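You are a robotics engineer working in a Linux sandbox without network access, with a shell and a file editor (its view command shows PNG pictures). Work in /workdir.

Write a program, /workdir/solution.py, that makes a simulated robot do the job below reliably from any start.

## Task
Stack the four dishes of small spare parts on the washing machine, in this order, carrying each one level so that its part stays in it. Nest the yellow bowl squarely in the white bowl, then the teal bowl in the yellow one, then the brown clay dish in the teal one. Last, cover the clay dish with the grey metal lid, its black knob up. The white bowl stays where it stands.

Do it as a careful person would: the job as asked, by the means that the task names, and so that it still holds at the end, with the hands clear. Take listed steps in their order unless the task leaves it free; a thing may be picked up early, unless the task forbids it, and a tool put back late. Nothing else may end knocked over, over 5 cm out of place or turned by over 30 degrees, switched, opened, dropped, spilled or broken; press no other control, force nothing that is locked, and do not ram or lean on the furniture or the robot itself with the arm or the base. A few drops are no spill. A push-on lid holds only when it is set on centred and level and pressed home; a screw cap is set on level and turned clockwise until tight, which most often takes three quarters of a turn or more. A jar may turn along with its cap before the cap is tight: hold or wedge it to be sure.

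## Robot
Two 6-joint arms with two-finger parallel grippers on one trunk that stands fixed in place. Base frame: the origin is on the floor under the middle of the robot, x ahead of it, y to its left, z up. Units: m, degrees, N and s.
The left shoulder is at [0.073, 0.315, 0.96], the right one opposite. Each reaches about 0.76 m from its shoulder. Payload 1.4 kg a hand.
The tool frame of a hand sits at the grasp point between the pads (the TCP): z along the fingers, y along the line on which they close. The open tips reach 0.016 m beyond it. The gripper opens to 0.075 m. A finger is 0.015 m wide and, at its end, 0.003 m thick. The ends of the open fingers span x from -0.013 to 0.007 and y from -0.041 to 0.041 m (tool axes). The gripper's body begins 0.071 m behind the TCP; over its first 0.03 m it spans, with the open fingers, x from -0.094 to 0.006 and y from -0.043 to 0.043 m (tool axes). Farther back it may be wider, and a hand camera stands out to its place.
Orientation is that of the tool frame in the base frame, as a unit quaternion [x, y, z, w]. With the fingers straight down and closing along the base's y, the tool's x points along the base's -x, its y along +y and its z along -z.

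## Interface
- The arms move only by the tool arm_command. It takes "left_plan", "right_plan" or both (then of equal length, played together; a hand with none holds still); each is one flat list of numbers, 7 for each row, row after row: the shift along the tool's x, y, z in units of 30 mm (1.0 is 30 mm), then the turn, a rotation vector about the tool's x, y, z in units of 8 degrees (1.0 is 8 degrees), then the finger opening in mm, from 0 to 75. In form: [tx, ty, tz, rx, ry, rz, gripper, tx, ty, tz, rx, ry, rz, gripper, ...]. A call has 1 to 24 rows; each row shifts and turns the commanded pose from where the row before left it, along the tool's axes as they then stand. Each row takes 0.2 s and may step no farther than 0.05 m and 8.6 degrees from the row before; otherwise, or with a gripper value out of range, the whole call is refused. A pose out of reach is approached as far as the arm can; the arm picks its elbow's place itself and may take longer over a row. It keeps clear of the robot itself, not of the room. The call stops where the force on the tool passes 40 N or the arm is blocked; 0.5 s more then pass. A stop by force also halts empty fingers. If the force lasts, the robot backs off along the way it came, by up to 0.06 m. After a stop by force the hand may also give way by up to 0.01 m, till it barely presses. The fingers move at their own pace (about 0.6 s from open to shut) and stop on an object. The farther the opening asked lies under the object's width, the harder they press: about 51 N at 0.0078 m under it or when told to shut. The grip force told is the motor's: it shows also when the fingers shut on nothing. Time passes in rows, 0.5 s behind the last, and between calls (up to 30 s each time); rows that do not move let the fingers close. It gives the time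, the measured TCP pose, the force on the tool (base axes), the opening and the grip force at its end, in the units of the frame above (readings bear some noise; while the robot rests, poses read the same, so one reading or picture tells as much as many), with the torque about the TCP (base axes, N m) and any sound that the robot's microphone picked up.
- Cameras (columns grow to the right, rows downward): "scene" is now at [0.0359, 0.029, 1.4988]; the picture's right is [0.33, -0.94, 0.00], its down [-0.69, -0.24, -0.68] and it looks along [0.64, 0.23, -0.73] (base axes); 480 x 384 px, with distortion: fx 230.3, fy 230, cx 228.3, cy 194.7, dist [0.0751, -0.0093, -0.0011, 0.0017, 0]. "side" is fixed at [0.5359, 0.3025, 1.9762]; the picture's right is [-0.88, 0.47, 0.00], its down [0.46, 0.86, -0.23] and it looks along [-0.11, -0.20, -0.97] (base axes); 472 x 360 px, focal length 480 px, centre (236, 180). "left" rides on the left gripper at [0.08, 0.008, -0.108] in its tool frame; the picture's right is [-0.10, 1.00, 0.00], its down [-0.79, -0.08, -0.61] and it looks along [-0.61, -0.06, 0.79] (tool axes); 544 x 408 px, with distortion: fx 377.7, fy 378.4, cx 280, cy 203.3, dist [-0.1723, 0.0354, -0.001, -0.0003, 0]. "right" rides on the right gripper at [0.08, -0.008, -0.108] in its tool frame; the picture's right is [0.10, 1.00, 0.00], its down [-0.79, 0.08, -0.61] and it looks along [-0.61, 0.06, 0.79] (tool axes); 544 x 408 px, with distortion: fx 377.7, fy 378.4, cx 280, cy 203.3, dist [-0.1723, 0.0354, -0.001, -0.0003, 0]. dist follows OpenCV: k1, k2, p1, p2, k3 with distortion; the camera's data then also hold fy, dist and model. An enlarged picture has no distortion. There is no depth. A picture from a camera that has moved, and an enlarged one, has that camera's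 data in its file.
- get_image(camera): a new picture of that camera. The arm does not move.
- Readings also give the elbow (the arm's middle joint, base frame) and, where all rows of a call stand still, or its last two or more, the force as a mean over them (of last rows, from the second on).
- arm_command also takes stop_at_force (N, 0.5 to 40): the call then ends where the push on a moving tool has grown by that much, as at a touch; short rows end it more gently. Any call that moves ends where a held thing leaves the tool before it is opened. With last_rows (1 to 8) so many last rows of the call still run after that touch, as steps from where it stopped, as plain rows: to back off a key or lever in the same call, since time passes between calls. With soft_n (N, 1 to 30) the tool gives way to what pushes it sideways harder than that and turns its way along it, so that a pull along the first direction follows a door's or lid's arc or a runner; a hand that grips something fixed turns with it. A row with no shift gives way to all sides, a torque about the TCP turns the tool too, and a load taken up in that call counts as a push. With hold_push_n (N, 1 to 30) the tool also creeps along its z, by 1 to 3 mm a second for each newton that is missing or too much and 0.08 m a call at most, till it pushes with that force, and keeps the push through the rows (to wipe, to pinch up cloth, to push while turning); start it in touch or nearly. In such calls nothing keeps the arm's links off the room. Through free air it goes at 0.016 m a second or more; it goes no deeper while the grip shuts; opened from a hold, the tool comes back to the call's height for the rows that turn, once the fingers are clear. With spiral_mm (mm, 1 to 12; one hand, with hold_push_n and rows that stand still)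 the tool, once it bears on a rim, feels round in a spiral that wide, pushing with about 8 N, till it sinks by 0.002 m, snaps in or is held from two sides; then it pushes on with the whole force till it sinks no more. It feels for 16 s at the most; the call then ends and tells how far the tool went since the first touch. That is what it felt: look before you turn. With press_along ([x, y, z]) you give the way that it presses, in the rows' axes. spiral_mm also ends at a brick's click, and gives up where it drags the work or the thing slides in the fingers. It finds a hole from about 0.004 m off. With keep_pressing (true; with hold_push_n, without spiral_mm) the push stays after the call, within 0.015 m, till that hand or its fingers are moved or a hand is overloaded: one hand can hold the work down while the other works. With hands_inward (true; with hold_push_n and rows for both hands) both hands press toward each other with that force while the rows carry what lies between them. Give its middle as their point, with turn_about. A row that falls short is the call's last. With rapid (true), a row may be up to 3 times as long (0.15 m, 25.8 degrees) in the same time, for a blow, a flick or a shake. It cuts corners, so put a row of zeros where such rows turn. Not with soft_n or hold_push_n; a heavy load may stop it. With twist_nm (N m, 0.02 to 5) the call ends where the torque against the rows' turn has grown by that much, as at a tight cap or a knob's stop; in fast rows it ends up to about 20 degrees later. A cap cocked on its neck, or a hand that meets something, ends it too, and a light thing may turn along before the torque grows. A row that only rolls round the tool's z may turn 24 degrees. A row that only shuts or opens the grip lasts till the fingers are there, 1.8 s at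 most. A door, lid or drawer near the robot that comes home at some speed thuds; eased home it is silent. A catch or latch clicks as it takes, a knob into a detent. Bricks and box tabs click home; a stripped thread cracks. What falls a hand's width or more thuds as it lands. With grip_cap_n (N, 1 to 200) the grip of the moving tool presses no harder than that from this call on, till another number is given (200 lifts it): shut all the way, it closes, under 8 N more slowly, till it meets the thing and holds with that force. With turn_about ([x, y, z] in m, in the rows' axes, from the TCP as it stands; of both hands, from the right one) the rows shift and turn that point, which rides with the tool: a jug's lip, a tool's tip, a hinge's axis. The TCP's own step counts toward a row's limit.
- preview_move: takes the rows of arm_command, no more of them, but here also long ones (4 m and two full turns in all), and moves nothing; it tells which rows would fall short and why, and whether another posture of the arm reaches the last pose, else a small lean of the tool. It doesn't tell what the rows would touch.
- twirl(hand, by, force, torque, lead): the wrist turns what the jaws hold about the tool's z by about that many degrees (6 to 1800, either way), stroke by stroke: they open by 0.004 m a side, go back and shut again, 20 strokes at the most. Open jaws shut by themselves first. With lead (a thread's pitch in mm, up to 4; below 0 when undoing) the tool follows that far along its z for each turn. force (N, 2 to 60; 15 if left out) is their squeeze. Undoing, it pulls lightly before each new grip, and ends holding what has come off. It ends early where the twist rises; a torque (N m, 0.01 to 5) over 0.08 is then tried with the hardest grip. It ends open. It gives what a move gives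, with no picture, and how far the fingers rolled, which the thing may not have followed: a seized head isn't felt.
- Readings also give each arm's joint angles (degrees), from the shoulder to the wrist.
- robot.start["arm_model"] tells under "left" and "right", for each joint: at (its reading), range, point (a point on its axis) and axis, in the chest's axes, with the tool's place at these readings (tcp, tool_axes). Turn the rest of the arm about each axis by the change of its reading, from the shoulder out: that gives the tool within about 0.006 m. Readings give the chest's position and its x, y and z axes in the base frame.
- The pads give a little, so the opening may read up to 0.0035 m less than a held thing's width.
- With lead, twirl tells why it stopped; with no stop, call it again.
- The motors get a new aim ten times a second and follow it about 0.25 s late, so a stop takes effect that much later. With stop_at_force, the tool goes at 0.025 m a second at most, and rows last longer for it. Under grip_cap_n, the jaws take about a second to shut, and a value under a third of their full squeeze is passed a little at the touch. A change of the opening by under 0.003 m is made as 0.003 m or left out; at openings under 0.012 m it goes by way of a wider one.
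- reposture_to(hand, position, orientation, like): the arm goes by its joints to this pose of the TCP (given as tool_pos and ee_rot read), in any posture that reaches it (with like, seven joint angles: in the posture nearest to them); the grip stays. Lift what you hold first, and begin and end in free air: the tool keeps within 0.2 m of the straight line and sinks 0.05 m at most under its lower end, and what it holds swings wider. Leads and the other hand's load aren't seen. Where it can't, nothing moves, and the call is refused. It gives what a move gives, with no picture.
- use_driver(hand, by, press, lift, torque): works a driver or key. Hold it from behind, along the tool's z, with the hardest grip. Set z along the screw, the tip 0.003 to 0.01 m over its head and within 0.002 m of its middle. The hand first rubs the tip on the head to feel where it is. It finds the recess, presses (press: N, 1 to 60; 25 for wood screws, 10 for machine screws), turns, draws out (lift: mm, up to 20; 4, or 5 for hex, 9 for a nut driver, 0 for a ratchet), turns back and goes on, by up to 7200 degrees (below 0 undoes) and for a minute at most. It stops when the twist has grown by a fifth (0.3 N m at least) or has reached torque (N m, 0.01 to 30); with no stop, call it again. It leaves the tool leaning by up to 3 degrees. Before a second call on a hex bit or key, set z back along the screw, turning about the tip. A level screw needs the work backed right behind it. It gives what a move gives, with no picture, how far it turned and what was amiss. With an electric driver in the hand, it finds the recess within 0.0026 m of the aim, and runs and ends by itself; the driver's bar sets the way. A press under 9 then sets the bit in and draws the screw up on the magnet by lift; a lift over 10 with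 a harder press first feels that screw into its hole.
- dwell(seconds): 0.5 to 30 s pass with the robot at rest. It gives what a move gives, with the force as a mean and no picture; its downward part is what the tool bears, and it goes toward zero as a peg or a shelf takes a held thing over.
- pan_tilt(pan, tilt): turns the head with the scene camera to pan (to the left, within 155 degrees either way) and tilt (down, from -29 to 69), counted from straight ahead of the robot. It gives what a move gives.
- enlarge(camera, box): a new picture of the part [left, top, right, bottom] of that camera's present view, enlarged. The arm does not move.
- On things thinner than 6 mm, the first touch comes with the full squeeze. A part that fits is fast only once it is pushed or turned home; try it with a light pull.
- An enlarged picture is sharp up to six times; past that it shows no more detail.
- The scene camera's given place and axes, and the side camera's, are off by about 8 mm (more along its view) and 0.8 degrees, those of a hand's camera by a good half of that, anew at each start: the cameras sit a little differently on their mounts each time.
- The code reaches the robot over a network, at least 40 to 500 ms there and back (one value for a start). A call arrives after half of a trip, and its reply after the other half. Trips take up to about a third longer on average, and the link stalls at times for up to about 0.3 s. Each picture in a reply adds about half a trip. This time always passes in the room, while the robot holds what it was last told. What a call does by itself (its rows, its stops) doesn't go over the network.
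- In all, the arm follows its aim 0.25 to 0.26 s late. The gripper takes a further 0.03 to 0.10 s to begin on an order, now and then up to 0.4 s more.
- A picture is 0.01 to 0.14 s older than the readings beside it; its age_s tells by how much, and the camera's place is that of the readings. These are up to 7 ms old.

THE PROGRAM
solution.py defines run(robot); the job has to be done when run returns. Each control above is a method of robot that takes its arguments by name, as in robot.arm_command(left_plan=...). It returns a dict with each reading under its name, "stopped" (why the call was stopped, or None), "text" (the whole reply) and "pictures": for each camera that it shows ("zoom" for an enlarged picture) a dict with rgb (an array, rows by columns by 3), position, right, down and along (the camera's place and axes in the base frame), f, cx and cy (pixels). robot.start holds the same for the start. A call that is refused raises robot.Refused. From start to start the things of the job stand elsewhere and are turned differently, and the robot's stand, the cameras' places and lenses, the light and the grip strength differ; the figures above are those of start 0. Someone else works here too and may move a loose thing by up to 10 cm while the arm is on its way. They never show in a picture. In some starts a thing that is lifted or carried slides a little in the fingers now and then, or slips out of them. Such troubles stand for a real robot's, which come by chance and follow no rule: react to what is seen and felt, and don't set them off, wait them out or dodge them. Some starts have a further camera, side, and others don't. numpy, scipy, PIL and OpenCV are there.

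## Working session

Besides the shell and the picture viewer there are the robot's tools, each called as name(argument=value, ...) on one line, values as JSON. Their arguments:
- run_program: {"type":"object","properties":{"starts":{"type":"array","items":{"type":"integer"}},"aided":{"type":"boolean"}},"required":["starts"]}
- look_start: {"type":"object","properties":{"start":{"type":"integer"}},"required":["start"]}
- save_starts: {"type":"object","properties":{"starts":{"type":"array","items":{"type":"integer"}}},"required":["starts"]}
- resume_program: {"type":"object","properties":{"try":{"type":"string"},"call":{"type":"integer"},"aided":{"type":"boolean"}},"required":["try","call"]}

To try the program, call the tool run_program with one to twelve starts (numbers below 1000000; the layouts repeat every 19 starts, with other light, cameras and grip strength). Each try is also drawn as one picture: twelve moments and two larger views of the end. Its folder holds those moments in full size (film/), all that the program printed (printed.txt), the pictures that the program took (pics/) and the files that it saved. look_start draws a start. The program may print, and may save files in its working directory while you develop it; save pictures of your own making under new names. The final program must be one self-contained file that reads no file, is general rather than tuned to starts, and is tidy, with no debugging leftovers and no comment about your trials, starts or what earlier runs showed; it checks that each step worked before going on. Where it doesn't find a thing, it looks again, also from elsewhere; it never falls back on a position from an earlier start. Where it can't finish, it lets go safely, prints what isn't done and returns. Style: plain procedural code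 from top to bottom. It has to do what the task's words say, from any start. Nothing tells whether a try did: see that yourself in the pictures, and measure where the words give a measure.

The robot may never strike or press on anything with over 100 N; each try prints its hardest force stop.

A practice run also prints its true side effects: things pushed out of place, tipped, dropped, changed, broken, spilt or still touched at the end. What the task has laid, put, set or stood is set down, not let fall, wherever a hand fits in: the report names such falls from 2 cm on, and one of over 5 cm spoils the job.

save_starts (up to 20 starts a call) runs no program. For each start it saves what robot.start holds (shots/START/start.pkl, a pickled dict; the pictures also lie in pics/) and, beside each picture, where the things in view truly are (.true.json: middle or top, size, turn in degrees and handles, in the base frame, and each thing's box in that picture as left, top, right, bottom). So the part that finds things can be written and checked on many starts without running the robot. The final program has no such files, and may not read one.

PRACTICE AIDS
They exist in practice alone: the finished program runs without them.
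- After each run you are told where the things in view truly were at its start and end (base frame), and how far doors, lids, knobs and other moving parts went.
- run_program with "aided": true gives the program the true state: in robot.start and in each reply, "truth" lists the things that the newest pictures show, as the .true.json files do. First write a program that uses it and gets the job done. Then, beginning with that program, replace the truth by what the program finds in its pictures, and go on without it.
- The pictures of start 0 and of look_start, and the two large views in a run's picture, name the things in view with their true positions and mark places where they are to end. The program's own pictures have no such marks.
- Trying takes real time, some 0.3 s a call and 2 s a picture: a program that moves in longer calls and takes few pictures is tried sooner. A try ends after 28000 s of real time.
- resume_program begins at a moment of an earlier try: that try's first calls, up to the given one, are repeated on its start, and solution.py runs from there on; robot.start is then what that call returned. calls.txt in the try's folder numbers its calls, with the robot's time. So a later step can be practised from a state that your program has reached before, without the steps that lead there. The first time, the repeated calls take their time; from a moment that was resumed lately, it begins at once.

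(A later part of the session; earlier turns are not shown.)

run_program(starts=[94,95,96,97,98,99,100,101,102,103])

```text
start 94: the program ran to its end; ended at 455 s after 313 calls; force stops 0; side effects: none; picture: runs/038_start94/film.png
truly, at the start (base frame, m): plastic bowl middle [0.45, 0.281, 0.883], turned 90.0 degrees; breakfast bowl top [0.51, 0.081, 0.855], turned 90.0 degrees; plastic bowl middle [0.63, -0.109, 0.883], turned 90.0 degrees; mill bowl top [0.45, 0.281, 0.855], turned 90.0 degrees; clay bowl middle [0.63, 0.261, 0.878], turned 90.0 degrees; fruit bowl top [0.63, -0.109, 0.855], turned 90.0 degrees; pot lid middle [0.435, -0.153, 0.873], turned -66.0 degrees; coat button middle [0.45, 0.281, 0.857], turned 90.0 degrees; washing machine start button middle [0.354, -0.225, 0.76], slid to -0.0 (shut 0.0, open 0.002); tumble dryer start button middle [0.334, 0.415, 0.76], slid to -0.0 (shut 0.0, open 0.002); clothes peg middle [0.433, 0.42, 0.855], turned 121.0 degrees; arm of a red peg middle [0.441, 0.427, 0.855], turned to -0.0 degrees (shut 0.0, open 22.0); washing machine soap drawer middle [0.437, 0.216, 0.77], slid to 0.0 (shut 0.0, open 0.2); washing machine power button middle [0.354, -0.12, 0.76], slid to -0.0 (shut 0.0, open 0.002); clothes peg middle [0.456, 0.48, 0.855], turned 113.0 degrees; arm of a blue peg middle [0.465, 0.486, 0.855], turned to -0.0 degrees (shut 0.0, open 22.0)
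truly, at the end (base frame, m): plastic bowl middle [0.511, 0.081, 0.901], turned 65.0 degrees; breakfast bowl top [0.511, 0.081, 0.855], turned 91.0 degrees; plastic bowl middle [0.511, 0.081, 0.928], turned 101.0 degrees; mill bowl top [0.511, 0.081, 0.873], turned 65.0 degrees; clay bowl middle [0.512, 0.077, 0.961], turned 72.0 degrees; fruit bowl top [0.511, 0.082, 0.9], turned 101.0 degrees; pot lid middle [0.508, 0.083, 1.011], turned -40.0 degrees; clothes peg middle [0.416, 0.524, 0.855], turned 53.0 degrees; clothes peg middle [0.431, 0.585, 0.855], turned -164.0 degrees; arm of a pink peg middle [0.426, 0.595, 0.855], turned to -0.0 degrees (shut 0.0, open 22.0); clothes peg middle [0.456, 0.48, 0.855], turned 113.0 degrees; arm of a blue peg middle [0.465, 0.486, 0.855], turned to -0.0 degrees (shut 0.0, open 22.0); arm of a pink peg middle [0.415, 0.632, 0.855], turned to -0.0 degrees (shut 0.0, open 22.0); clothes peg middle [0.433, 0.42, 0.855], turned 121.0 degrees; arm of a red peg middle [0.441, 0.427, 0.855], turned to -0.0 degrees (shut 0.0, open 22.0); clothes peg middle [0.415, 0.643, 0.855], turned -10.0 degrees
truly, parts that move: washing machine start button slides from 0 (shut) to 2 (open) mm: -0 at the start, -0 to -0 on the way, -0 at the end; tumble dryer start button slides from 0 (shut) to 2 (open) mm: -0 at the start, -0 to -0 on the way, -0 at the end; arm of a red peg turns from 0 (shut) to 22 (open) degrees: -0 at the start, -0 to -0 on the way, -0 at the end; washing machine soap drawer slides from 0 (shut) to 200 (open) mm: 0 at the start, 0 to 0 on the way, 0 at the end; washing machine power button slides from 0 (shut) to 2 (open) mm: -0 at the start, -0 to -0 on the way, -0 at the end; arm of a blue peg turns from 0 (shut) to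 22 (open) degrees: -0 at the start, -0 to -0 on the way, -0 at the end; arm of a yellow peg turns from 0 (shut) to 22 (open) degrees: -0 at the start, -0 to -0 on the way, -0 at the end; arm of a green peg turns from 0 (shut) to 22 (open) degrees: -0 at the start, -0 to -0 on the way, -0 at the end
Done: the dishes are stacked and covered.

start 95: the program ran to its end; ended at 416 s after 298 calls; force stops 0; side effects: reel tipped; picture: runs/038_start95/film.png
truly, at the start (base frame, m): plastic bowl middle [0.45, 0.314, 0.883], turned 90.0 degrees; breakfast bowl top [0.51, 0.114, 0.855], turned 90.0 degrees; plastic bowl middle [0.63, -0.076, 0.883], turned 90.0 degrees; mill bowl top [0.45, 0.314, 0.855], turned 90.0 degrees; clay bowl middle [0.63, 0.294, 0.878], turned 90.0 degrees; fruit bowl top [0.63, -0.076, 0.855], turned 90.0 degrees; pot lid middle [0.45, -0.096, 0.873], turned 90.0 degrees; tumble dryer power button middle [0.334, 0.62, 0.76], slid to -0.0 (shut 0.0, open 0.002); tumble dryer start button middle [0.334, 0.515, 0.76], slid to -0.0 (shut 0.0, open 0.002); clothes peg middle [0.416, 0.624, 0.855], turned 53.0 degrees; arm of a yellow peg middle [0.426, 0.619, 0.855], turned to -0.0 degrees (shut 0.0, open 22.0); clothes peg middle [0.433, 0.52, 0.855], turned 121.0 degrees; arm of a red peg middle [0.441, 0.527, 0.855], turned to -0.0 degrees (shut 0.0, open 22.0); clothes peg middle [0.456, 0.58, 0.855], turned 113.0 degrees; clothes peg middle [0.431, 0.685, 0.855], turned -164.0 degrees; arm of a blue peg middle [0.465, 0.586, 0.855], turned to -0.0 degrees (shut 0.0, open 22.0)
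truly, at the end (base frame, m): plastic bowl middle [0.511, 0.114, 0.905], turned 67.0 degrees; breakfast bowl top [0.51, 0.114, 0.855], turned 89.0 degrees; plastic bowl middle [0.508, 0.115, 0.937], turned 96.0 degrees; mill bowl top [0.512, 0.114, 0.877], turned 67.0 degrees; clay bowl middle [0.511, 0.114, 0.972], turned 106.0 degrees; fruit bowl top [0.507, 0.116, 0.909], turned 96.0 degrees; pot lid middle [0.512, 0.116, 1.023], turned 103.0 degrees; clothes peg middle [0.433, 0.52, 0.855], turned 121.0 degrees; arm of a red peg middle [0.441, 0.527, 0.855], turned to -0.0 degrees (shut 0.0, open 22.0); clothes peg middle [0.456, 0.58, 0.855], turned 113.0 degrees; arm of a blue peg middle [0.465, 0.586, 0.855], turned to -0.0 degrees (shut 0.0, open 22.0); arm of a yellow peg middle [0.426, 0.619, 0.855], turned to -0.0 degrees (shut 0.0, open 22.0); clothes peg middle [0.416, 0.624, 0.855], turned 53.0 degrees; arm of a green peg middle [0.521, 0.571, 0.855], turned to -0.0 degrees (shut 0.0, open 22.0); clothes peg middle [0.529, 0.532, 0.855], turned 4.0 degrees; arm of a yellow peg middle [0.532, 0.521, 0.855], turned to -0.0 degrees (shut 0.0, open 22.0)
truly, parts that move: tumble dryer power button slides from 0 (shut) to 2 (open) mm: -0 at the start, -0 to -0 on the way, -0 at the end; tumble dryer start button slides from 0 (shut) to 2 (open) mm: -0 at the start, -0 to -0 on the way, -0 at the end; arm of a yellow peg turns from 0 (shut) to 22 (open) degrees: -0 at the start, -0 to -0 on the way, -0 at the end; arm of a red peg turns from 0 (shut) to 22 (open) degrees: -0 at the start, -0 to -0 on the way, -0 at the end; arm of a blue peg turns from 0 (shut) to 22 (open) degrees: -0 at the start, -0 to -0 on the way, -0 at the end; washing machine start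 button slides from 0 (shut) to 2 (open) mm: -0 at the start, -0 to -0 on the way, -0 at the end; arm of a green peg turns from 0 (shut) to 22 (open) degrees: -0 at the start, -0 to -0 on the way, -0 at the end; arm of a yellow peg turns from 0 (shut) to 22 (open) degrees: -0 at the start, -0 to -0 on the way, -0 at the end
The clay dish: it slipped out of the fingers.
The lid: it slipped out of the fingers.
Done: the dishes are stacked and covered.

start 96: the program ran to its end; ended at 418 s after 258 calls; force stops 0; side effects: none; picture: runs/038_start96/film.png
truly, at the start (base frame, m): plastic bowl middle [0.471, 0.25, 0.883], turned 90.0 degrees; breakfast bowl top [0.531, 0.05, 0.855], turned 90.0 degrees; plastic bowl middle [0.651, -0.14, 0.883], turned 90.0 degrees; mill bowl top [0.471, 0.25, 0.855], turned 90.0 degrees; clay bowl middle [0.651, 0.23, 0.878], turned 90.0 degrees; fruit bowl top [0.651, -0.14, 0.855], turned 90.0 degrees; pot lid middle [0.471, -0.16, 0.873], turned 90.0 degrees; washing machine start button middle [0.404, -0.225, 0.76], slid to -0.0 (shut 0.0, open 0.002); coat button middle [0.471, 0.25, 0.857], turned 90.0 degrees; tumble dryer start button middle [0.384, 0.415, 0.76], slid to -0.0 (shut 0.0, open 0.002); clothes peg middle [0.483, 0.42, 0.855], turned 121.0 degrees; washing machine power button middle [0.404, -0.12, 0.76], slid to -0.0 (shut 0.0, open 0.002); arm of a red peg middle [0.491, 0.427, 0.855], turned to -0.0 degrees (shut 0.0, open 22.0); washing machine soap drawer middle [0.487, 0.216, 0.77], slid to 0.0 (shut 0.0, open 0.2); tumble dryer power button middle [0.384, 0.52, 0.76], slid to -0.0 (shut 0.0, open 0.002); clothes peg middle [0.506, 0.48, 0.855], turned 113.0 degrees
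truly, at the end (base frame, m): plastic bowl middle [0.538, 0.05, 0.906], turned 70.0 degrees; breakfast bowl top [0.537, 0.05, 0.855], turned 91.0 degrees; plastic bowl middle [0.537, 0.051, 0.933], turned 106.0 degrees; mill bowl top [0.54, 0.05, 0.878], turned 70.0 degrees; clay bowl middle [0.532, 0.051, 0.967], turned 66.0 degrees; fruit bowl top [0.539, 0.05, 0.905], turned 106.0 degrees; pot lid middle [0.535, 0.049, 1.018], turned 110.0 degrees; clothes peg middle [0.466, 0.524, 0.855], turned 53.0 degrees; arm of a yellow peg middle [0.476, 0.519, 0.855], turned to -0.0 degrees (shut 0.0, open 22.0); clothes peg middle [0.481, 0.585, 0.855], turned -164.0 degrees; arm of a pink peg middle [0.476, 0.595, 0.855], turned to -0.0 degrees (shut 0.0, open 22.0); clothes peg middle [0.506, 0.48, 0.855], turned 113.0 degrees; arm of a pink peg middle [0.465, 0.632, 0.855], turned to -0.0 degrees (shut 0.0, open 22.0); arm of a blue peg middle [0.515, 0.486, 0.855], turned to -0.0 degrees (shut 0.0, open 22.0); clothes peg middle [0.483, 0.42, 0.855], turned 121.0 degrees; arm of a red peg middle [0.491, 0.427, 0.855], turned to -0.0 degrees (shut 0.0, open 22.0)
truly, parts that move: washing machine start button slides from 0 (shut) to 2 (open) mm: -0 at the start, -0 to -0 on the way, -0 at the end; tumble dryer start button slides from 0 (shut) to 2 (open) mm: -0 at the start, -0 to -0 on the way, -0 at the end; washing machine power button slides from 0 (shut) to 2 (open) mm: -0 at the start, -0 to -0 on the way, -0 at the end; arm of a red peg turns from 0 (shut) to 22 (open) degrees: -0 at the start, -0 to -0 on the way, -0 at the end; washing machine soap drawer slides from 0 (shut) to 200 (open) mm: 0 at the start, 0 to 0 on the way, 0 at the end; tumble dryer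 power button slides from 0 (shut) to 2 (open) mm: -0 at the start, -0 to -0 on the way, -0 at the end; arm of a yellow peg turns from 0 (shut) to 22 (open) degrees: -0 at the start, -0 to -0 on the way, -0 at the end; arm of a pink peg turns from 0 (shut) to 22 (open) degrees: -0 at the start, -0 to -0 on the way, -0 at the end
Done: the dishes are stacked and covered.

start 97: the program ran to its end; ended at 368 s after 255 calls; force stops 0; side effects: none; picture: runs/038_start97/film.png
truly, at the start (base frame, m): plastic bowl middle [0.527, 0.3, 0.883], turned 90.0 degrees; breakfast bowl top [0.587, 0.1, 0.855], turned 90.0 degrees; plastic bowl middle [0.707, -0.09, 0.883], turned 90.0 degrees; mill bowl top [0.527, 0.3, 0.855], turned 90.0 degrees; clay bowl middle [0.707, 0.28, 0.878], turned 90.0 degrees; fruit bowl top [0.707, -0.09, 0.855], turned 90.0 degrees; pot lid middle [0.502, -0.136, 0.873], turned -148.0 degrees; tumble dryer power button middle [0.384, 0.57, 0.76], slid to -0.0 (shut 0.0, open 0.002); washing machine start button middle [0.404, -0.175, 0.76], slid to -0.0 (shut 0.0, open 0.002); clothes peg middle [0.466, 0.574, 0.855], turned 53.0 degrees; arm of a yellow peg middle [0.476, 0.569, 0.855], turned to -0.0 degrees (shut 0.0, open 22.0); tumble dryer start button middle [0.384, 0.465, 0.76], slid to -0.0 (shut 0.0, open 0.002); tumble dryer program dial middle [0.376, 0.725, 0.776], turned to -0.0 degrees (shut 0.0, open 315.0); clothes peg middle [0.481, 0.635, 0.855], turned -164.0 degrees; arm of a pink peg middle [0.476, 0.645, 0.855], turned to -0.0 degrees (shut 0.0, open 22.0); arm of a pink peg middle [0.465, 0.682, 0.855], turned to -0.0 degrees (shut 0.0, open 22.0)
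truly, at the end (base frame, m): plastic bowl middle [0.587, 0.101, 0.906], turned 70.0 degrees; breakfast bowl top [0.587, 0.101, 0.855], turned 89.0 degrees; plastic bowl middle [0.587, 0.101, 0.939], turned 133.0 degrees; mill bowl top [0.588, 0.1, 0.878], turned 70.0 degrees; clay bowl middle [0.586, 0.101, 0.976], turned 71.0 degrees; fruit bowl top [0.588, 0.1, 0.911], turned 133.0 degrees; pot lid middle [0.587, 0.103, 1.027], turned -126.0 degrees; clothes peg middle [0.466, 0.574, 0.855], turned 53.0 degrees; arm of a yellow peg middle [0.476, 0.569, 0.855], turned to -0.0 degrees (shut 0.0, open 22.0); clothes peg middle [0.483, 0.47, 0.855], turned 121.0 degrees; arm of a red peg middle [0.491, 0.477, 0.855], turned to -0.0 degrees (shut 0.0, open 22.0); clothes peg middle [0.506, 0.53, 0.855], turned 113.0 degrees; arm of a blue peg middle [0.515, 0.536, 0.855], turned to -0.0 degrees (shut 0.0, open 22.0); clothes peg middle [0.481, 0.635, 0.855], turned -164.0 degrees; arm of a pink peg middle [0.476, 0.645, 0.855], turned to -0.0 degrees (shut 0.0, open 22.0); arm of a pink peg middle [0.465, 0.682, 0.855], turned to -0.0 degrees (shut 0.0, open 22.0)
truly, parts that move: tumble dryer power button slides from 0 (shut) to 2 (open) mm: -0 at the start, -0 to -0 on the way, -0 at the end; washing machine start button slides from 0 (shut) to 2 (open) mm: -0 at the start, -0 to -0 on the way, -0 at the end; arm of a yellow peg turns from 0 (shut) to 22 (open) degrees: -0 at the start, -0 to -0 on the way, -0 at the end; tumble dryer start button slides from 0 (shut) to 2 (open) mm: -0 at the start, -0 to -0 on the way, -0 at the end; tumble dryer program dial turns from 0 (shut) to 315 (open) degrees: -0 at the start, -0 to -0 on the way, -0 at the end; arm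 of a pink peg turns from 0 (shut) to 22 (open) degrees: -0 at the start, -0 to -0 on the way, -0 at the end; arm of a pink peg turns from 0 (shut) to 22 (open) degrees: -0 at the start, -0 to -0 on the way, -0 at the end; arm of a red peg turns from 0 (shut) to 22 (open) degrees: -0 at the start, -0 to -0 on the way, -0 at the end
Done: the dishes are stacked and covered.

start 98: the program ran to its end; ended at 393 s after 326 calls; force stops 0; side effects: none; picture: runs/038_start98/film.png
truly, at the start (base frame, m): plastic bowl middle [0.5, 0.257, 0.883], turned 90.0 degrees; breakfast bowl top [0.56, 0.057, 0.855], turned 90.0 degrees; plastic bowl middle [0.68, -0.133, 0.883], turned 90.0 degrees; mill bowl top [0.5, 0.257, 0.855], turned 90.0 degrees; clay bowl middle [0.68, 0.237, 0.878], turned 90.0 degrees; fruit bowl top [0.68, -0.133, 0.855], turned 90.0 degrees; pot lid middle [0.49, -0.138, 0.873], turned -12.0 degrees; washing machine start button middle [0.404, -0.175, 0.76], slid to -0.0 (shut 0.0, open 0.002); coat button middle [0.5, 0.257, 0.857], turned 90.0 degrees; washing machine soap drawer middle [0.487, 0.266, 0.77], slid to 0.0 (shut 0.0, open 0.2); tumble dryer start button middle [0.384, 0.465, 0.76], slid to -0.0 (shut 0.0, open 0.002); clothes peg middle [0.483, 0.47, 0.855], turned 121.0 degrees; washing machine program dial middle [0.396, 0.085, 0.776], turned to -0.0 degrees (shut 0.0, open 315.0); arm of a red peg middle [0.491, 0.477, 0.855], turned to -0.0 degrees (shut 0.0, open 22.0); washing machine power button middle [0.404, -0.07, 0.76], slid to -0.0 (shut 0.0, open 0.002); clothes peg middle [0.506, 0.53, 0.855], turned 113.0 degrees
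truly, at the end (base frame, m): plastic bowl middle [0.56, 0.058, 0.906], turned 73.0 degrees; breakfast bowl top [0.56, 0.058, 0.855], turned 90.0 degrees; plastic bowl middle [0.56, 0.058, 0.933], turned 109.0 degrees; mill bowl top [0.56, 0.057, 0.878], turned 73.0 degrees; clay bowl middle [0.561, 0.057, 0.97], turned 51.0 degrees; fruit bowl top [0.56, 0.058, 0.905], turned 109.0 degrees; pot lid middle [0.564, 0.06, 1.021], turned 9.0 degrees; clothes peg middle [0.466, 0.574, 0.855], turned 53.0 degrees; arm of a yellow peg middle [0.476, 0.569, 0.855], turned to -0.0 degrees (shut 0.0, open 22.0); clothes peg middle [0.483, 0.47, 0.855], turned 121.0 degrees; arm of a red peg middle [0.491, 0.477, 0.855], turned to -0.0 degrees (shut 0.0, open 22.0); clothes peg middle [0.506, 0.53, 0.855], turned 113.0 degrees; arm of a blue peg middle [0.515, 0.536, 0.855], turned to -0.0 degrees (shut 0.0, open 22.0); clothes peg middle [0.481, 0.635, 0.855], turned -164.0 degrees; arm of a pink peg middle [0.476, 0.645, 0.855], turned to -0.0 degrees (shut 0.0, open 22.0); arm of a pink peg middle [0.465, 0.682, 0.855], turned to -0.0 degrees (shut 0.0, open 22.0)
truly, parts that move: washing machine start button slides from 0 (shut) to 2 (open) mm: -0 at the start, -0 to -0 on the way, -0 at the end; washing machine soap drawer slides from 0 (shut) to 200 (open) mm: 0 at the start, 0 to 0 on the way, 0 at the end; tumble dryer start button slides from 0 (shut) to 2 (open) mm: -0 at the start, -0 to -0 on the way, -0 at the end; washing machine program dial turns from 0 (shut) to 315 (open) degrees: -0 at the start, -0 to -0 on the way, -0 at the end; arm of a red peg turns from 0 (shut) to 22 (open) degrees: -0 at the start, -0 to -0 on the way, -0 at the end; washing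 machine power button slides from 0 (shut) to 2 (open) mm: -0 at the start, -0 to -0 on the way, -0 at the end; arm of a yellow peg turns from 0 (shut) to 22 (open) degrees: -0 at the start, -0 to -0 on the way, -0 at the end; arm of a blue peg turns from 0 (shut) to 22 (open) degrees: -0 at the start, -0 to -0 on the way, -0 at the end
Done: the dishes are stacked and covered.

start 99: the program ran to its end; ended at 287 s after 245 calls; force stops 0; side effects: none; picture: runs/038_start99/film.png
truly, at the start (base frame, m): plastic bowl middle [0.5, 0.258, 0.883], turned 90.0 degrees; breakfast bowl top [0.56, 0.058, 0.855], turned 90.0 degrees; plastic bowl middle [0.68, -0.132, 0.883], turned 90.0 degrees; mill bowl top [0.5, 0.258, 0.855], turned 90.0 degrees; clay bowl middle [0.68, 0.238, 0.878], turned 90.0 degrees; fruit bowl top [0.68, -0.132, 0.855], turned 90.0 degrees; pot lid middle [0.49, -0.148, 0.873], turned -172.0 degrees; washing machine start button middle [0.404, -0.175, 0.76], slid to -0.0 (shut 0.0, open 0.002); coat button middle [0.5, 0.258, 0.857], turned 90.0 degrees; washing machine soap drawer middle [0.487, 0.266, 0.77], slid to 0.0 (shut 0.0, open 0.2); tumble dryer start button middle [0.384, 0.465, 0.76], slid to -0.0 (shut 0.0, open 0.002); clothes peg middle [0.483, 0.47, 0.855], turned 121.0 degrees; washing machine program dial middle [0.396, 0.085, 0.776], turned to -0.0 degrees (shut 0.0, open 315.0); arm of a red peg middle [0.491, 0.477, 0.855], turned to -0.0 degrees (shut 0.0, open 22.0); clothes peg middle [0.506, 0.53, 0.855], turned 113.0 degrees; arm of a blue peg middle [0.515, 0.536, 0.855], turned to -0.0 degrees (shut 0.0, open 22.0)
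truly, at the end (base frame, m): plastic bowl middle [0.561, 0.057, 0.904], turned 77.0 degrees; breakfast bowl top [0.561, 0.058, 0.855], turned 89.0 degrees; plastic bowl middle [0.562, 0.058, 0.936], turned 105.0 degrees; mill bowl top [0.561, 0.056, 0.876], turned 77.0 degrees; clay bowl middle [0.558, 0.061, 0.97], turned 73.0 degrees; fruit bowl top [0.563, 0.057, 0.908], turned 105.0 degrees; pot lid middle [0.562, 0.06, 1.021], turned -149.0 degrees; clothes peg middle [0.466, 0.574, 0.855], turned 53.0 degrees; arm of a yellow peg middle [0.476, 0.569, 0.855], turned to -0.0 degrees (shut 0.0, open 22.0); clothes peg middle [0.483, 0.47, 0.855], turned 121.0 degrees; arm of a red peg middle [0.491, 0.477, 0.855], turned to -0.0 degrees (shut 0.0, open 22.0); clothes peg middle [0.506, 0.53, 0.855], turned 113.0 degrees; arm of a blue peg middle [0.515, 0.536, 0.855], turned to -0.0 degrees (shut 0.0, open 22.0); clothes peg middle [0.481, 0.635, 0.855], turned -164.0 degrees; arm of a pink peg middle [0.476, 0.645, 0.855], turned to -0.0 degrees (shut 0.0, open 22.0); arm of a pink peg middle [0.465, 0.682, 0.855], turned to -0.0 degrees (shut 0.0, open 22.0)
truly, parts that move: washing machine start button slides from 0 (shut) to 2 (open) mm: -0 at the start, -0 to -0 on the way, -0 at the end; washing machine soap drawer slides from 0 (shut) to 200 (open) mm: 0 at the start, 0 to 0 on the way, 0 at the end; tumble dryer start button slides from 0 (shut) to 2 (open) mm: -0 at the start, -0 to -0 on the way, -0 at the end; washing machine program dial turns from 0 (shut) to 315 (open) degrees: -0 at the start, -0 to -0 on the way, -0 at the end; arm of a red peg turns from 0 (shut) to 22 (open) degrees: -0 at the start, -0 to -0 on the way, -0 at the end;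 arm of a blue peg turns from 0 (shut) to 22 (open) degrees: -0 at the start, -0 to -0 on the way, -0 at the end; arm of a yellow peg turns from 0 (shut) to 22 (open) degrees: -0 at the start, -0 to -0 on the way, -0 at the end; arm of a pink peg turns from 0 (shut) to 22 (open) degrees: -0 at the start, -0 to -0 on the way, -0 at the end
Done: the dishes are stacked and covered.

start 100: the program ran to its end; ended at 326 s after 258 calls; force stops 0; side effects: none; picture: runs/038_start100/film.png
truly, at the start (base frame, m): plastic bowl middle [0.45, 0.254, 0.883], turned 90.0 degrees; breakfast bowl top [0.51, 0.054, 0.855], turned 90.0 degrees; plastic bowl middle [0.63, -0.136, 0.883], turned 90.0 degrees; mill bowl top [0.45, 0.254, 0.855], turned 90.0 degrees; clay bowl middle [0.63, 0.234, 0.878], turned 90.0 degrees; fruit bowl top [0.63, -0.136, 0.855], turned 90.0 degrees; pot lid middle [0.439, -0.121, 0.873], turned -91.0 degrees; coat button middle [0.45, 0.254, 0.857], turned 90.0 degrees; washing machine soap drawer middle [0.437, 0.266, 0.77], slid to 0.0 (shut 0.0, open 0.2); washing machine start button middle [0.354, -0.175, 0.76], slid to -0.0 (shut 0.0, open 0.002); tumble dryer start button middle [0.334, 0.465, 0.76], slid to -0.0 (shut 0.0, open 0.002); clothes peg middle [0.433, 0.47, 0.855], turned 121.0 degrees; arm of a red peg middle [0.441, 0.477, 0.855], turned to -0.0 degrees (shut 0.0, open 22.0); washing machine program dial middle [0.346, 0.085, 0.776], turned to -0.0 degrees (shut 0.0, open 315.0); clothes peg middle [0.456, 0.53, 0.855], turned 113.0 degrees; tap washer middle [0.63, -0.136, 0.857], turned 90.0 degrees
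truly, at the end (base frame, m): plastic bowl middle [0.511, 0.054, 0.906], turned 70.0 degrees; breakfast bowl top [0.511, 0.054, 0.855], turned 90.0 degrees; plastic bowl middle [0.511, 0.054, 0.932], turned 106.0 degrees; mill bowl top [0.511, 0.054, 0.878], turned 70.0 degrees; clay bowl middle [0.512, 0.052, 0.969], turned 66.0 degrees; fruit bowl top [0.511, 0.054, 0.904], turned 106.0 degrees; pot lid middle [0.516, 0.052, 1.02], turned -72.0 degrees; clothes peg middle [0.416, 0.574, 0.855], turned 53.0 degrees; arm of a yellow peg middle [0.426, 0.569, 0.855], turned to -0.0 degrees (shut 0.0, open 22.0); clothes peg middle [0.433, 0.47, 0.855], turned 121.0 degrees; clothes peg middle [0.456, 0.53, 0.855], turned 113.0 degrees; arm of a red peg middle [0.441, 0.477, 0.855], turned to -0.0 degrees (shut 0.0, open 22.0); arm of a blue peg middle [0.465, 0.536, 0.855], turned to -0.0 degrees (shut 0.0, open 22.0); clothes peg middle [0.431, 0.635, 0.855], turned -164.0 degrees; arm of a pink peg middle [0.426, 0.645, 0.855], turned to -0.0 degrees (shut 0.0, open 22.0); arm of a green peg middle [0.521, 0.521, 0.855], turned to -0.0 degrees (shut 0.0, open 22.0)
truly, parts that move: washing machine soap drawer slides from 0 (shut) to 200 (open) mm: 0 at the start, 0 to 0 on the way, 0 at the end; washing machine start button slides from 0 (shut) to 2 (open) mm: -0 at the start, -0 to -0 on the way, -0 at the end; tumble dryer start button slides from 0 (shut) to 2 (open) mm: -0 at the start, -0 to -0 on the way, -0 at the end; arm of a red peg turns from 0 (shut) to 22 (open) degrees: -0 at the start, -0 to -0 on the way, -0 at the end; washing machine program dial turns from 0 (shut) to 315 (open) degrees: -0 at the start, -0 to -0 on the way, -0 at the end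; arm of a yellow peg turns from 0 (shut) to 22 (open) degrees: -0 at the start, -0 to -0 on the way, -0 at the end; arm of a blue peg turns from 0 (shut) to 22 (open) degrees: -0 at the start, -0 to -0 on the way, -0 at the end; arm of a pink peg turns from 0 (shut) to 22 (open) degrees: -0 at the start, -0 to -0 on the way, -0 at the end
Done: the dishes are stacked and covered.

start 101: the program ran to its end; ended at 341 s after 285 calls; force stops 0; side effects: small lid was dropped, not set down; pot lid was let fall 9 cm into its place; picture: runs/038_start101/film.png
truly, at the start (base frame, m): plastic bowl middle [0.45, 0.265, 0.883], turned 90.0 degrees; breakfast bowl top [0.51, 0.065, 0.855], turned 90.0 degrees; plastic bowl middle [0.63, -0.125, 0.883], turned 90.0 degrees; mill bowl top [0.45, 0.265, 0.855], turned 90.0 degrees; clay bowl middle [0.63, 0.245, 0.878], turned 90.0 degrees; fruit bowl top [0.63, -0.125, 0.855], turned 90.0 degrees; pot lid middle [0.453, -0.127, 0.873], turned 91.0 degrees; coat button middle [0.45, 0.265, 0.857], turned 90.0 degrees; washing machine soap drawer middle [0.437, 0.266, 0.77], slid to 0.0 (shut 0.0, open 0.2); washing machine start button middle [0.354, -0.175, 0.76], slid to -0.0 (shut 0.0, open 0.002); tumble dryer start button middle [0.334, 0.465, 0.76], slid to -0.0 (shut 0.0, open 0.002); clothes peg middle [0.433, 0.47, 0.855], turned 121.0 degrees; arm of a red peg middle [0.441, 0.477, 0.855], turned to -0.0 degrees (shut 0.0, open 22.0); washing machine program dial middle [0.346, 0.085, 0.776], turned to -0.0 degrees (shut 0.0, open 315.0); clothes peg middle [0.456, 0.53, 0.855], turned 113.0 degrees; arm of a yellow peg middle [0.532, 0.471, 0.855], turned to -0.0 degrees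 (shut 0.0, open 22.0)
truly, at the end (base frame, m): plastic bowl middle [0.51, 0.065, 0.906], turned 70.0 degrees; breakfast bowl top [0.51, 0.065, 0.855], turned 90.0 degrees; plastic bowl middle [0.51, 0.065, 0.932], turned 106.0 degrees; mill bowl top [0.51, 0.065, 0.878], turned 70.0 degrees; clay bowl middle [0.51, 0.065, 0.969], turned 72.0 degrees; fruit bowl top [0.51, 0.065, 0.904], turned 106.0 degrees; pot lid middle [0.519, -0.053, 0.931], turned 114.0 degrees; clothes peg middle [0.416, 0.574, 0.855], turned 53.0 degrees; arm of a yellow peg middle [0.426, 0.569, 0.855], turned to -0.0 degrees (shut 0.0, open 22.0); clothes peg middle [0.433, 0.47, 0.855], turned 121.0 degrees; arm of a red peg middle [0.441, 0.477, 0.855], turned to -0.0 degrees (shut 0.0, open 22.0); clothes peg middle [0.456, 0.53, 0.855], turned 113.0 degrees; arm of a blue peg middle [0.465, 0.536, 0.855], turned to -0.0 degrees (shut 0.0, open 22.0); clothes peg middle [0.431, 0.635, 0.855], turned -164.0 degrees; arm of a pink peg middle [0.426, 0.645, 0.855], turned to -0.0 degrees (shut 0.0, open 22.0); arm of a green peg middle [0.521, 0.521, 0.855], turned to -0.0 degrees (shut 0.0, open 22.0)
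truly, parts that move: washing machine soap drawer slides from 0 (shut) to 200 (open) mm: 0 at the start, 0 to 0 on the way, 0 at the end; washing machine start button slides from 0 (shut) to 2 (open) mm: -0 at the start, -0 to -0 on the way, -0 at the end; tumble dryer start button slides from 0 (shut) to 2 (open) mm: -0 at the start, -0 to -0 on the way, -0 at the end; arm of a red peg turns from 0 (shut) to 22 (open) degrees: -0 at the start, -0 to -0 on the way, -0 at the end; washing machine program dial turns from 0 (shut) to 315 (open) degrees: -0 at the start, -0 to -0 on the way, -0 at the end; arm of a yellow peg turns from 0 (shut) to 22 (open) degrees: -0 at the start, -0 to -0 on the way, -0 at the end; arm of a blue peg turns from 0 (shut) to 22 (open) degrees: -0 at the start, -0 to -0 on the way, -0 at the end; arm of a pink peg turns from 0 (shut) to 22 (open) degrees: -0 at the start, -0 to -0 on the way, -0 at the end
The lid: it is no longer where it was seen.
The lid: it slipped out of the fingers.
Giving up: the lid is nowhere to be seen.
Not done: the lid is not on the stack.

start 102: the program ran to its end; ended at 310 s after 251 calls; force stops 0; side effects: none; picture: runs/038_start102/film.png
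truly, at the start (base frame, m): plastic bowl middle [0.506, 0.3, 0.883], turned 90.0 degrees; breakfast bowl top [0.566, 0.1, 0.855], turned 90.0 degrees; plastic bowl middle [0.686, -0.09, 0.883], turned 90.0 degrees; mill bowl top [0.506, 0.3, 0.855], turned 90.0 degrees; clay bowl middle [0.686, 0.28, 0.878], turned 90.0 degrees; fruit bowl top [0.686, -0.09, 0.855], turned 90.0 degrees; pot lid middle [0.48, -0.137, 0.873], turned -121.0 degrees; clothes peg middle [0.416, 0.574, 0.855], turned 53.0 degrees; tumble dryer power button middle [0.334, 0.57, 0.76], slid to -0.0 (shut 0.0, open 0.002); arm of a yellow peg middle [0.426, 0.569, 0.855], turned to -0.0 degrees (shut 0.0, open 22.0); clothes peg middle [0.431, 0.635, 0.855], turned -164.0 degrees; arm of a pink peg middle [0.426, 0.645, 0.855], turned to -0.0 degrees (shut 0.0, open 22.0); arm of a pink peg middle [0.415, 0.682, 0.855], turned to -0.0 degrees (shut 0.0, open 22.0); tumble dryer start button middle [0.334, 0.465, 0.76], slid to -0.0 (shut 0.0, open 0.002); clothes peg middle [0.456, 0.53, 0.855], turned 113.0 degrees; clothes peg middle [0.433, 0.47, 0.855], turned 121.0 degrees
truly, at the end (base frame, m): plastic bowl middle [0.568, 0.099, 0.907], turned 72.0 degrees; breakfast bowl top [0.568, 0.099, 0.855], turned 90.0 degrees; plastic bowl middle [0.567, 0.1, 0.933], turned 144.0 degrees; mill bowl top [0.57, 0.098, 0.878], turned 72.0 degrees; clay bowl middle [0.565, 0.101, 0.97], turned 62.0 degrees; fruit bowl top [0.568, 0.099, 0.905], turned 144.0 degrees; pot lid middle [0.565, 0.104, 1.021], turned -96.0 degrees; clothes peg middle [0.416, 0.574, 0.855], turned 53.0 degrees; arm of a yellow peg middle [0.426, 0.569, 0.855], turned to -0.0 degrees (shut 0.0, open 22.0);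 clothes peg middle [0.433, 0.47, 0.855], turned 121.0 degrees; arm of a red peg middle [0.441, 0.477, 0.855], turned to -0.0 degrees (shut 0.0, open 22.0); clothes peg middle [0.456, 0.53, 0.855], turned 113.0 degrees; arm of a blue peg middle [0.465, 0.536, 0.855], turned to -0.0 degrees (shut 0.0, open 22.0); clothes peg middle [0.431, 0.635, 0.855], turned -164.0 degrees; arm of a pink peg middle [0.426, 0.645, 0.855], turned to -0.0 degrees (shut 0.0, open 22.0); arm of a green peg middle [0.521, 0.521, 0.855], turned to -0.0 degrees (shut 0.0, open 22.0)
truly, parts that move: tumble dryer power button slides from 0 (shut) to 2 (open) mm: -0 at the start, -0 to -0 on the way, -0 at the end; arm of a yellow peg turns from 0 (shut) to 22 (open) degrees: -0 at the start, -0 to -0 on the way, -0 at the end; arm of a pink peg turns from 0 (shut) to 22 (open) degrees: -0 at the start, -0 to -0 on the way, -0 at the end; arm of a pink peg turns from 0 (shut) to 22 (open) degrees: -0 at the start, -0 to -0 on the way, -0 at the end; tumble dryer start button slides from 0 (shut) to 2 (open) mm: -0 at the start, -0 to -0 on the way, -0 at the end; washing machine start button slides from 0 (shut) to 2 (open) mm: -0 at the start, -0 to -0 on the way, -0 at the end; arm of a red peg turns from 0 (shut) to 22 (open) degrees: -0 at the start, -0 to -0 on the way, -0 at the end; arm of a blue peg turns from 0 (shut) to 22 (open) degrees: -0 at the start, -0 to -0 on the way, -0 at the end
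Done: the dishes are stacked and covered.

start 103: the program ran to its end; ended at 319 s after 271 calls; force stops 0; side effects: none; picture: runs/038_start103/film.png
truly, at the start (base frame, m): plastic bowl middle [0.499, 0.25, 0.883], turned 90.0 degrees; breakfast bowl top [0.559, 0.05, 0.855], turned 90.0 degrees; plastic bowl middle [0.679, -0.14, 0.883], turned 90.0 degrees; mill bowl top [0.499, 0.25, 0.855], turned 90.0 degrees; clay bowl middle [0.679, 0.23, 0.878], turned 90.0 degrees; fruit bowl top [0.679, -0.14, 0.855], turned 90.0 degrees; pot lid middle [0.449, -0.167, 0.873], turned -51.0 degrees; washing machine start button middle [0.354, -0.225, 0.76], slid to -0.0 (shut 0.0, open 0.002); tumble dryer start button middle [0.334, 0.415, 0.76], slid to -0.0 (shut 0.0, open 0.002); clothes peg middle [0.433, 0.42, 0.855], turned 121.0 degrees; arm of a red peg middle [0.441, 0.427, 0.855], turned to -0.0 degrees (shut 0.0, open 22.0); washing machine soap drawer middle [0.437, 0.216, 0.77], slid to 0.0 (shut 0.0, open 0.2); coat button middle [0.499, 0.25, 0.857], turned 90.0 degrees; washing machine power button middle [0.354, -0.12, 0.76], slid to -0.0 (shut 0.0, open 0.002); clothes peg middle [0.456, 0.48, 0.855], turned 113.0 degrees; arm of a blue peg middle [0.465, 0.486, 0.855], turned to -0.0 degrees (shut 0.0, open 22.0)
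truly, at the end (base frame, m): plastic bowl middle [0.562, 0.055, 0.904], turned 79.0 degrees; breakfast bowl top [0.562, 0.055, 0.855], turned 92.0 degrees; plastic bowl middle [0.562, 0.055, 0.931], turned 115.0 degrees; mill bowl top [0.562, 0.055, 0.876], turned 79.0 degrees; clay bowl middle [0.563, 0.054, 0.968], turned 78.0 degrees; fruit bowl top [0.562, 0.055, 0.903], turned 115.0 degrees; pot lid middle [0.566, 0.055, 1.019], turned -24.0 degrees; clothes peg middle [0.416, 0.524, 0.855], turned 53.0 degrees; arm of a yellow peg middle [0.426, 0.519, 0.855], turned to -0.0 degrees (shut 0.0, open 22.0); clothes peg middle [0.456, 0.48, 0.855], turned 113.0 degrees; arm of a blue peg middle [0.465, 0.486, 0.855], turned to -0.0 degrees (shut 0.0, open 22.0); clothes peg middle [0.431, 0.585, 0.855], turned -164.0 degrees; arm of a pink peg middle [0.426, 0.595, 0.855], turned to -0.0 degrees (shut 0.0, open 22.0); clothes peg middle [0.433, 0.42, 0.855], turned 121.0 degrees; arm of a red peg middle [0.441, 0.427, 0.855], turned to -0.0 degrees (shut 0.0, open 22.0); clothes peg middle [0.5, 0.545, 0.855], turned 41.0 degrees
truly, parts that move: washing machine start button slides from 0 (shut) to 2 (open) mm: -0 at the start, -0 to -0 on the way, -0 at the end; tumble dryer start button slides from 0 (shut) to 2 (open) mm: -0 at the start, -0 to -0 on the way, -0 at the end; arm of a red peg turns from 0 (shut) to 22 (open) degrees: -0 at the start, -0 to -0 on the way, -0 at the end; washing machine soap drawer slides from 0 (shut) to 200 (open) mm: 0 at the start, 0 to 0 on the way, 0 at the end; washing machine power button slides from 0 (shut) to 2 (open) mm: -0 at the start, -0 to -0 on the way, -0 at the end; arm of a blue peg turns from 0 (shut)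 to 22 (open) degrees: -0 at the start, -0 to -0 on the way, -0 at the end; arm of a yellow peg turns from 0 (shut) to 22 (open) degrees: -0 at the start, -0 to -0 on the way, -0 at the end; arm of a pink peg turns from 0 (shut) to 22 (open) degrees: -0 at the start, -0 to -0 on the way, -0 at the end
Done: the dishes are stacked and covered.
```

```bash
cd /workdir && ls runs | tail -20 && cat runs/038_start101/printed.txt && cat runs/038_start101/calls.txt | tail -60 && ls runs/038_start101 runs/038_start101/pics | head -100
```

```text
034_start90
034_start91
034_start92
034_start93
035_start87
035_start88
035_start91
035_start93
036_start87
037_start87
038_start100
038_start101
038_start102
038_start103
038_start94
038_start95
038_start96
038_start97
038_start98
038_start99
The lid: it is no longer where it was seen.
The lid: it slipped out of the fingers.
Giving up: the lid is nowhere to be seen.
Not done: the lid is not on the stack.
226 278.6 s arm_command
227 278.6 s enlarge
228 283.6 s arm_command
229 283.7 s enlarge
230 284.0 s enlarge
231 287.0 s arm_command
232 288.4 s arm_command
233 289.3 s arm_command
234 290.3 s arm_command
235 292.5 s arm_command
236 294.3 s arm_command
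237 295.8 s arm_command
238 301.2 s arm_command
239 302.2 s arm_command
240 302.3 s enlarge
241 302.5 s enlarge
242 302.8 s enlarge
243 303.0 s enlarge
244 303.2 s enlarge
245 303.5 s enlarge
246 303.8 s enlarge
247 304.2 s enlarge
248 304.5 s enlarge
249 304.8 s enlarge
250 305.1 s enlarge
251 310.7 s arm_command
252 310.7 s get_image
253 316.1 s arm_command
254 316.9 s arm_command
255 317.1 s enlarge
256 317.5 s enlarge
257 317.9 s enlarge
258 318.3 s enlarge
259 318.8 s enlarge
260 319.3 s enlarge
261 319.7 s enlarge
262 320.2 s enlarge
263 326.0 s arm_command
264 327.4 s arm_command
265 327.4 s get_image
266 332.8 s arm_command
267 334.2 s arm_command
268 335.0 s arm_command
269 335.1 s enlarge
270 335.5 s enlarge
271 335.9 s enlarge
272 336.4 s enlarge
273 336.9 s enlarge
274 337.4 s enlarge
275 337.8 s enlarge
276 338.2 s enlarge
277 338.7 s enlarge
278 338.9 s enlarge
279 339.2 s enlarge
280 339.4 s enlarge
281 339.7 s enlarge
282 340.1 s enlarge
283 340.4 s enlarge
284 340.7 s enlarge
285 341.0 s enlarge
runs/038_start101:
calls.txt
film
film.png
pics
printed.txt
solution.py

runs/038_start101/pics:
000_left.json
000_left.png
000_right.json
000_right.png
000_scene.json
000_scene.png
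000_side.json
000_side.png
005_left.json
005_left.png
010_right.json
010_right.png
011_zoom.json
011_zoom.png
012_zoom.json
012_zoom.png
013_zoom.json
013_zoom.png
014_zoom.json
014_zoom.png
015_zoom.json
015_zoom.png
016_zoom.json
016_zoom.png
017_zoom.json
017_zoom.png
018_zoom.json
018_zoom.png
019_zoom.json
019_zoom.png
020_zoom.json
020_zoom.png
025_left.json
025_left.png
029_left.json
029_left.png
031_left.json
031_left.png
036_zoom.json
036_zoom.png
039_zoom.json
039_zoom.png
040_zoom.json
040_zoom.png
044_zoom.json
044_zoom.png
046_zoom.json
046_zoom.png
048_zoom.json
048_zoom.png
050_zoom.json
050_zoom.png
053_zoom.json
053_zoom.png
055_zoom.json
055_zoom.png
057_zoom.json
057_zoom.png
059_zoom.json
059_zoom.png
061_zoom.json
061_zoom.png
075_zoom.json
075_zoom.png
076_zoom.json
076_zoom.png
077_zoom.json
077_zoom.png
078_zoom.json
078_zoom.png
079_zoom.json
079_zoom.png
084_right.json
084_right.png
089_right.json
089_right.png
094_right.json
094_right.png
097_right.json
097_right.png
102_zoom.json
102_zoom.png
107_zoom.json
107_zoom.png
108_zoom.json
108_zoom.png
112_zoom.json
112_zoom.png
114_zoom.json
114_zoom.png
117_zoom.json
```

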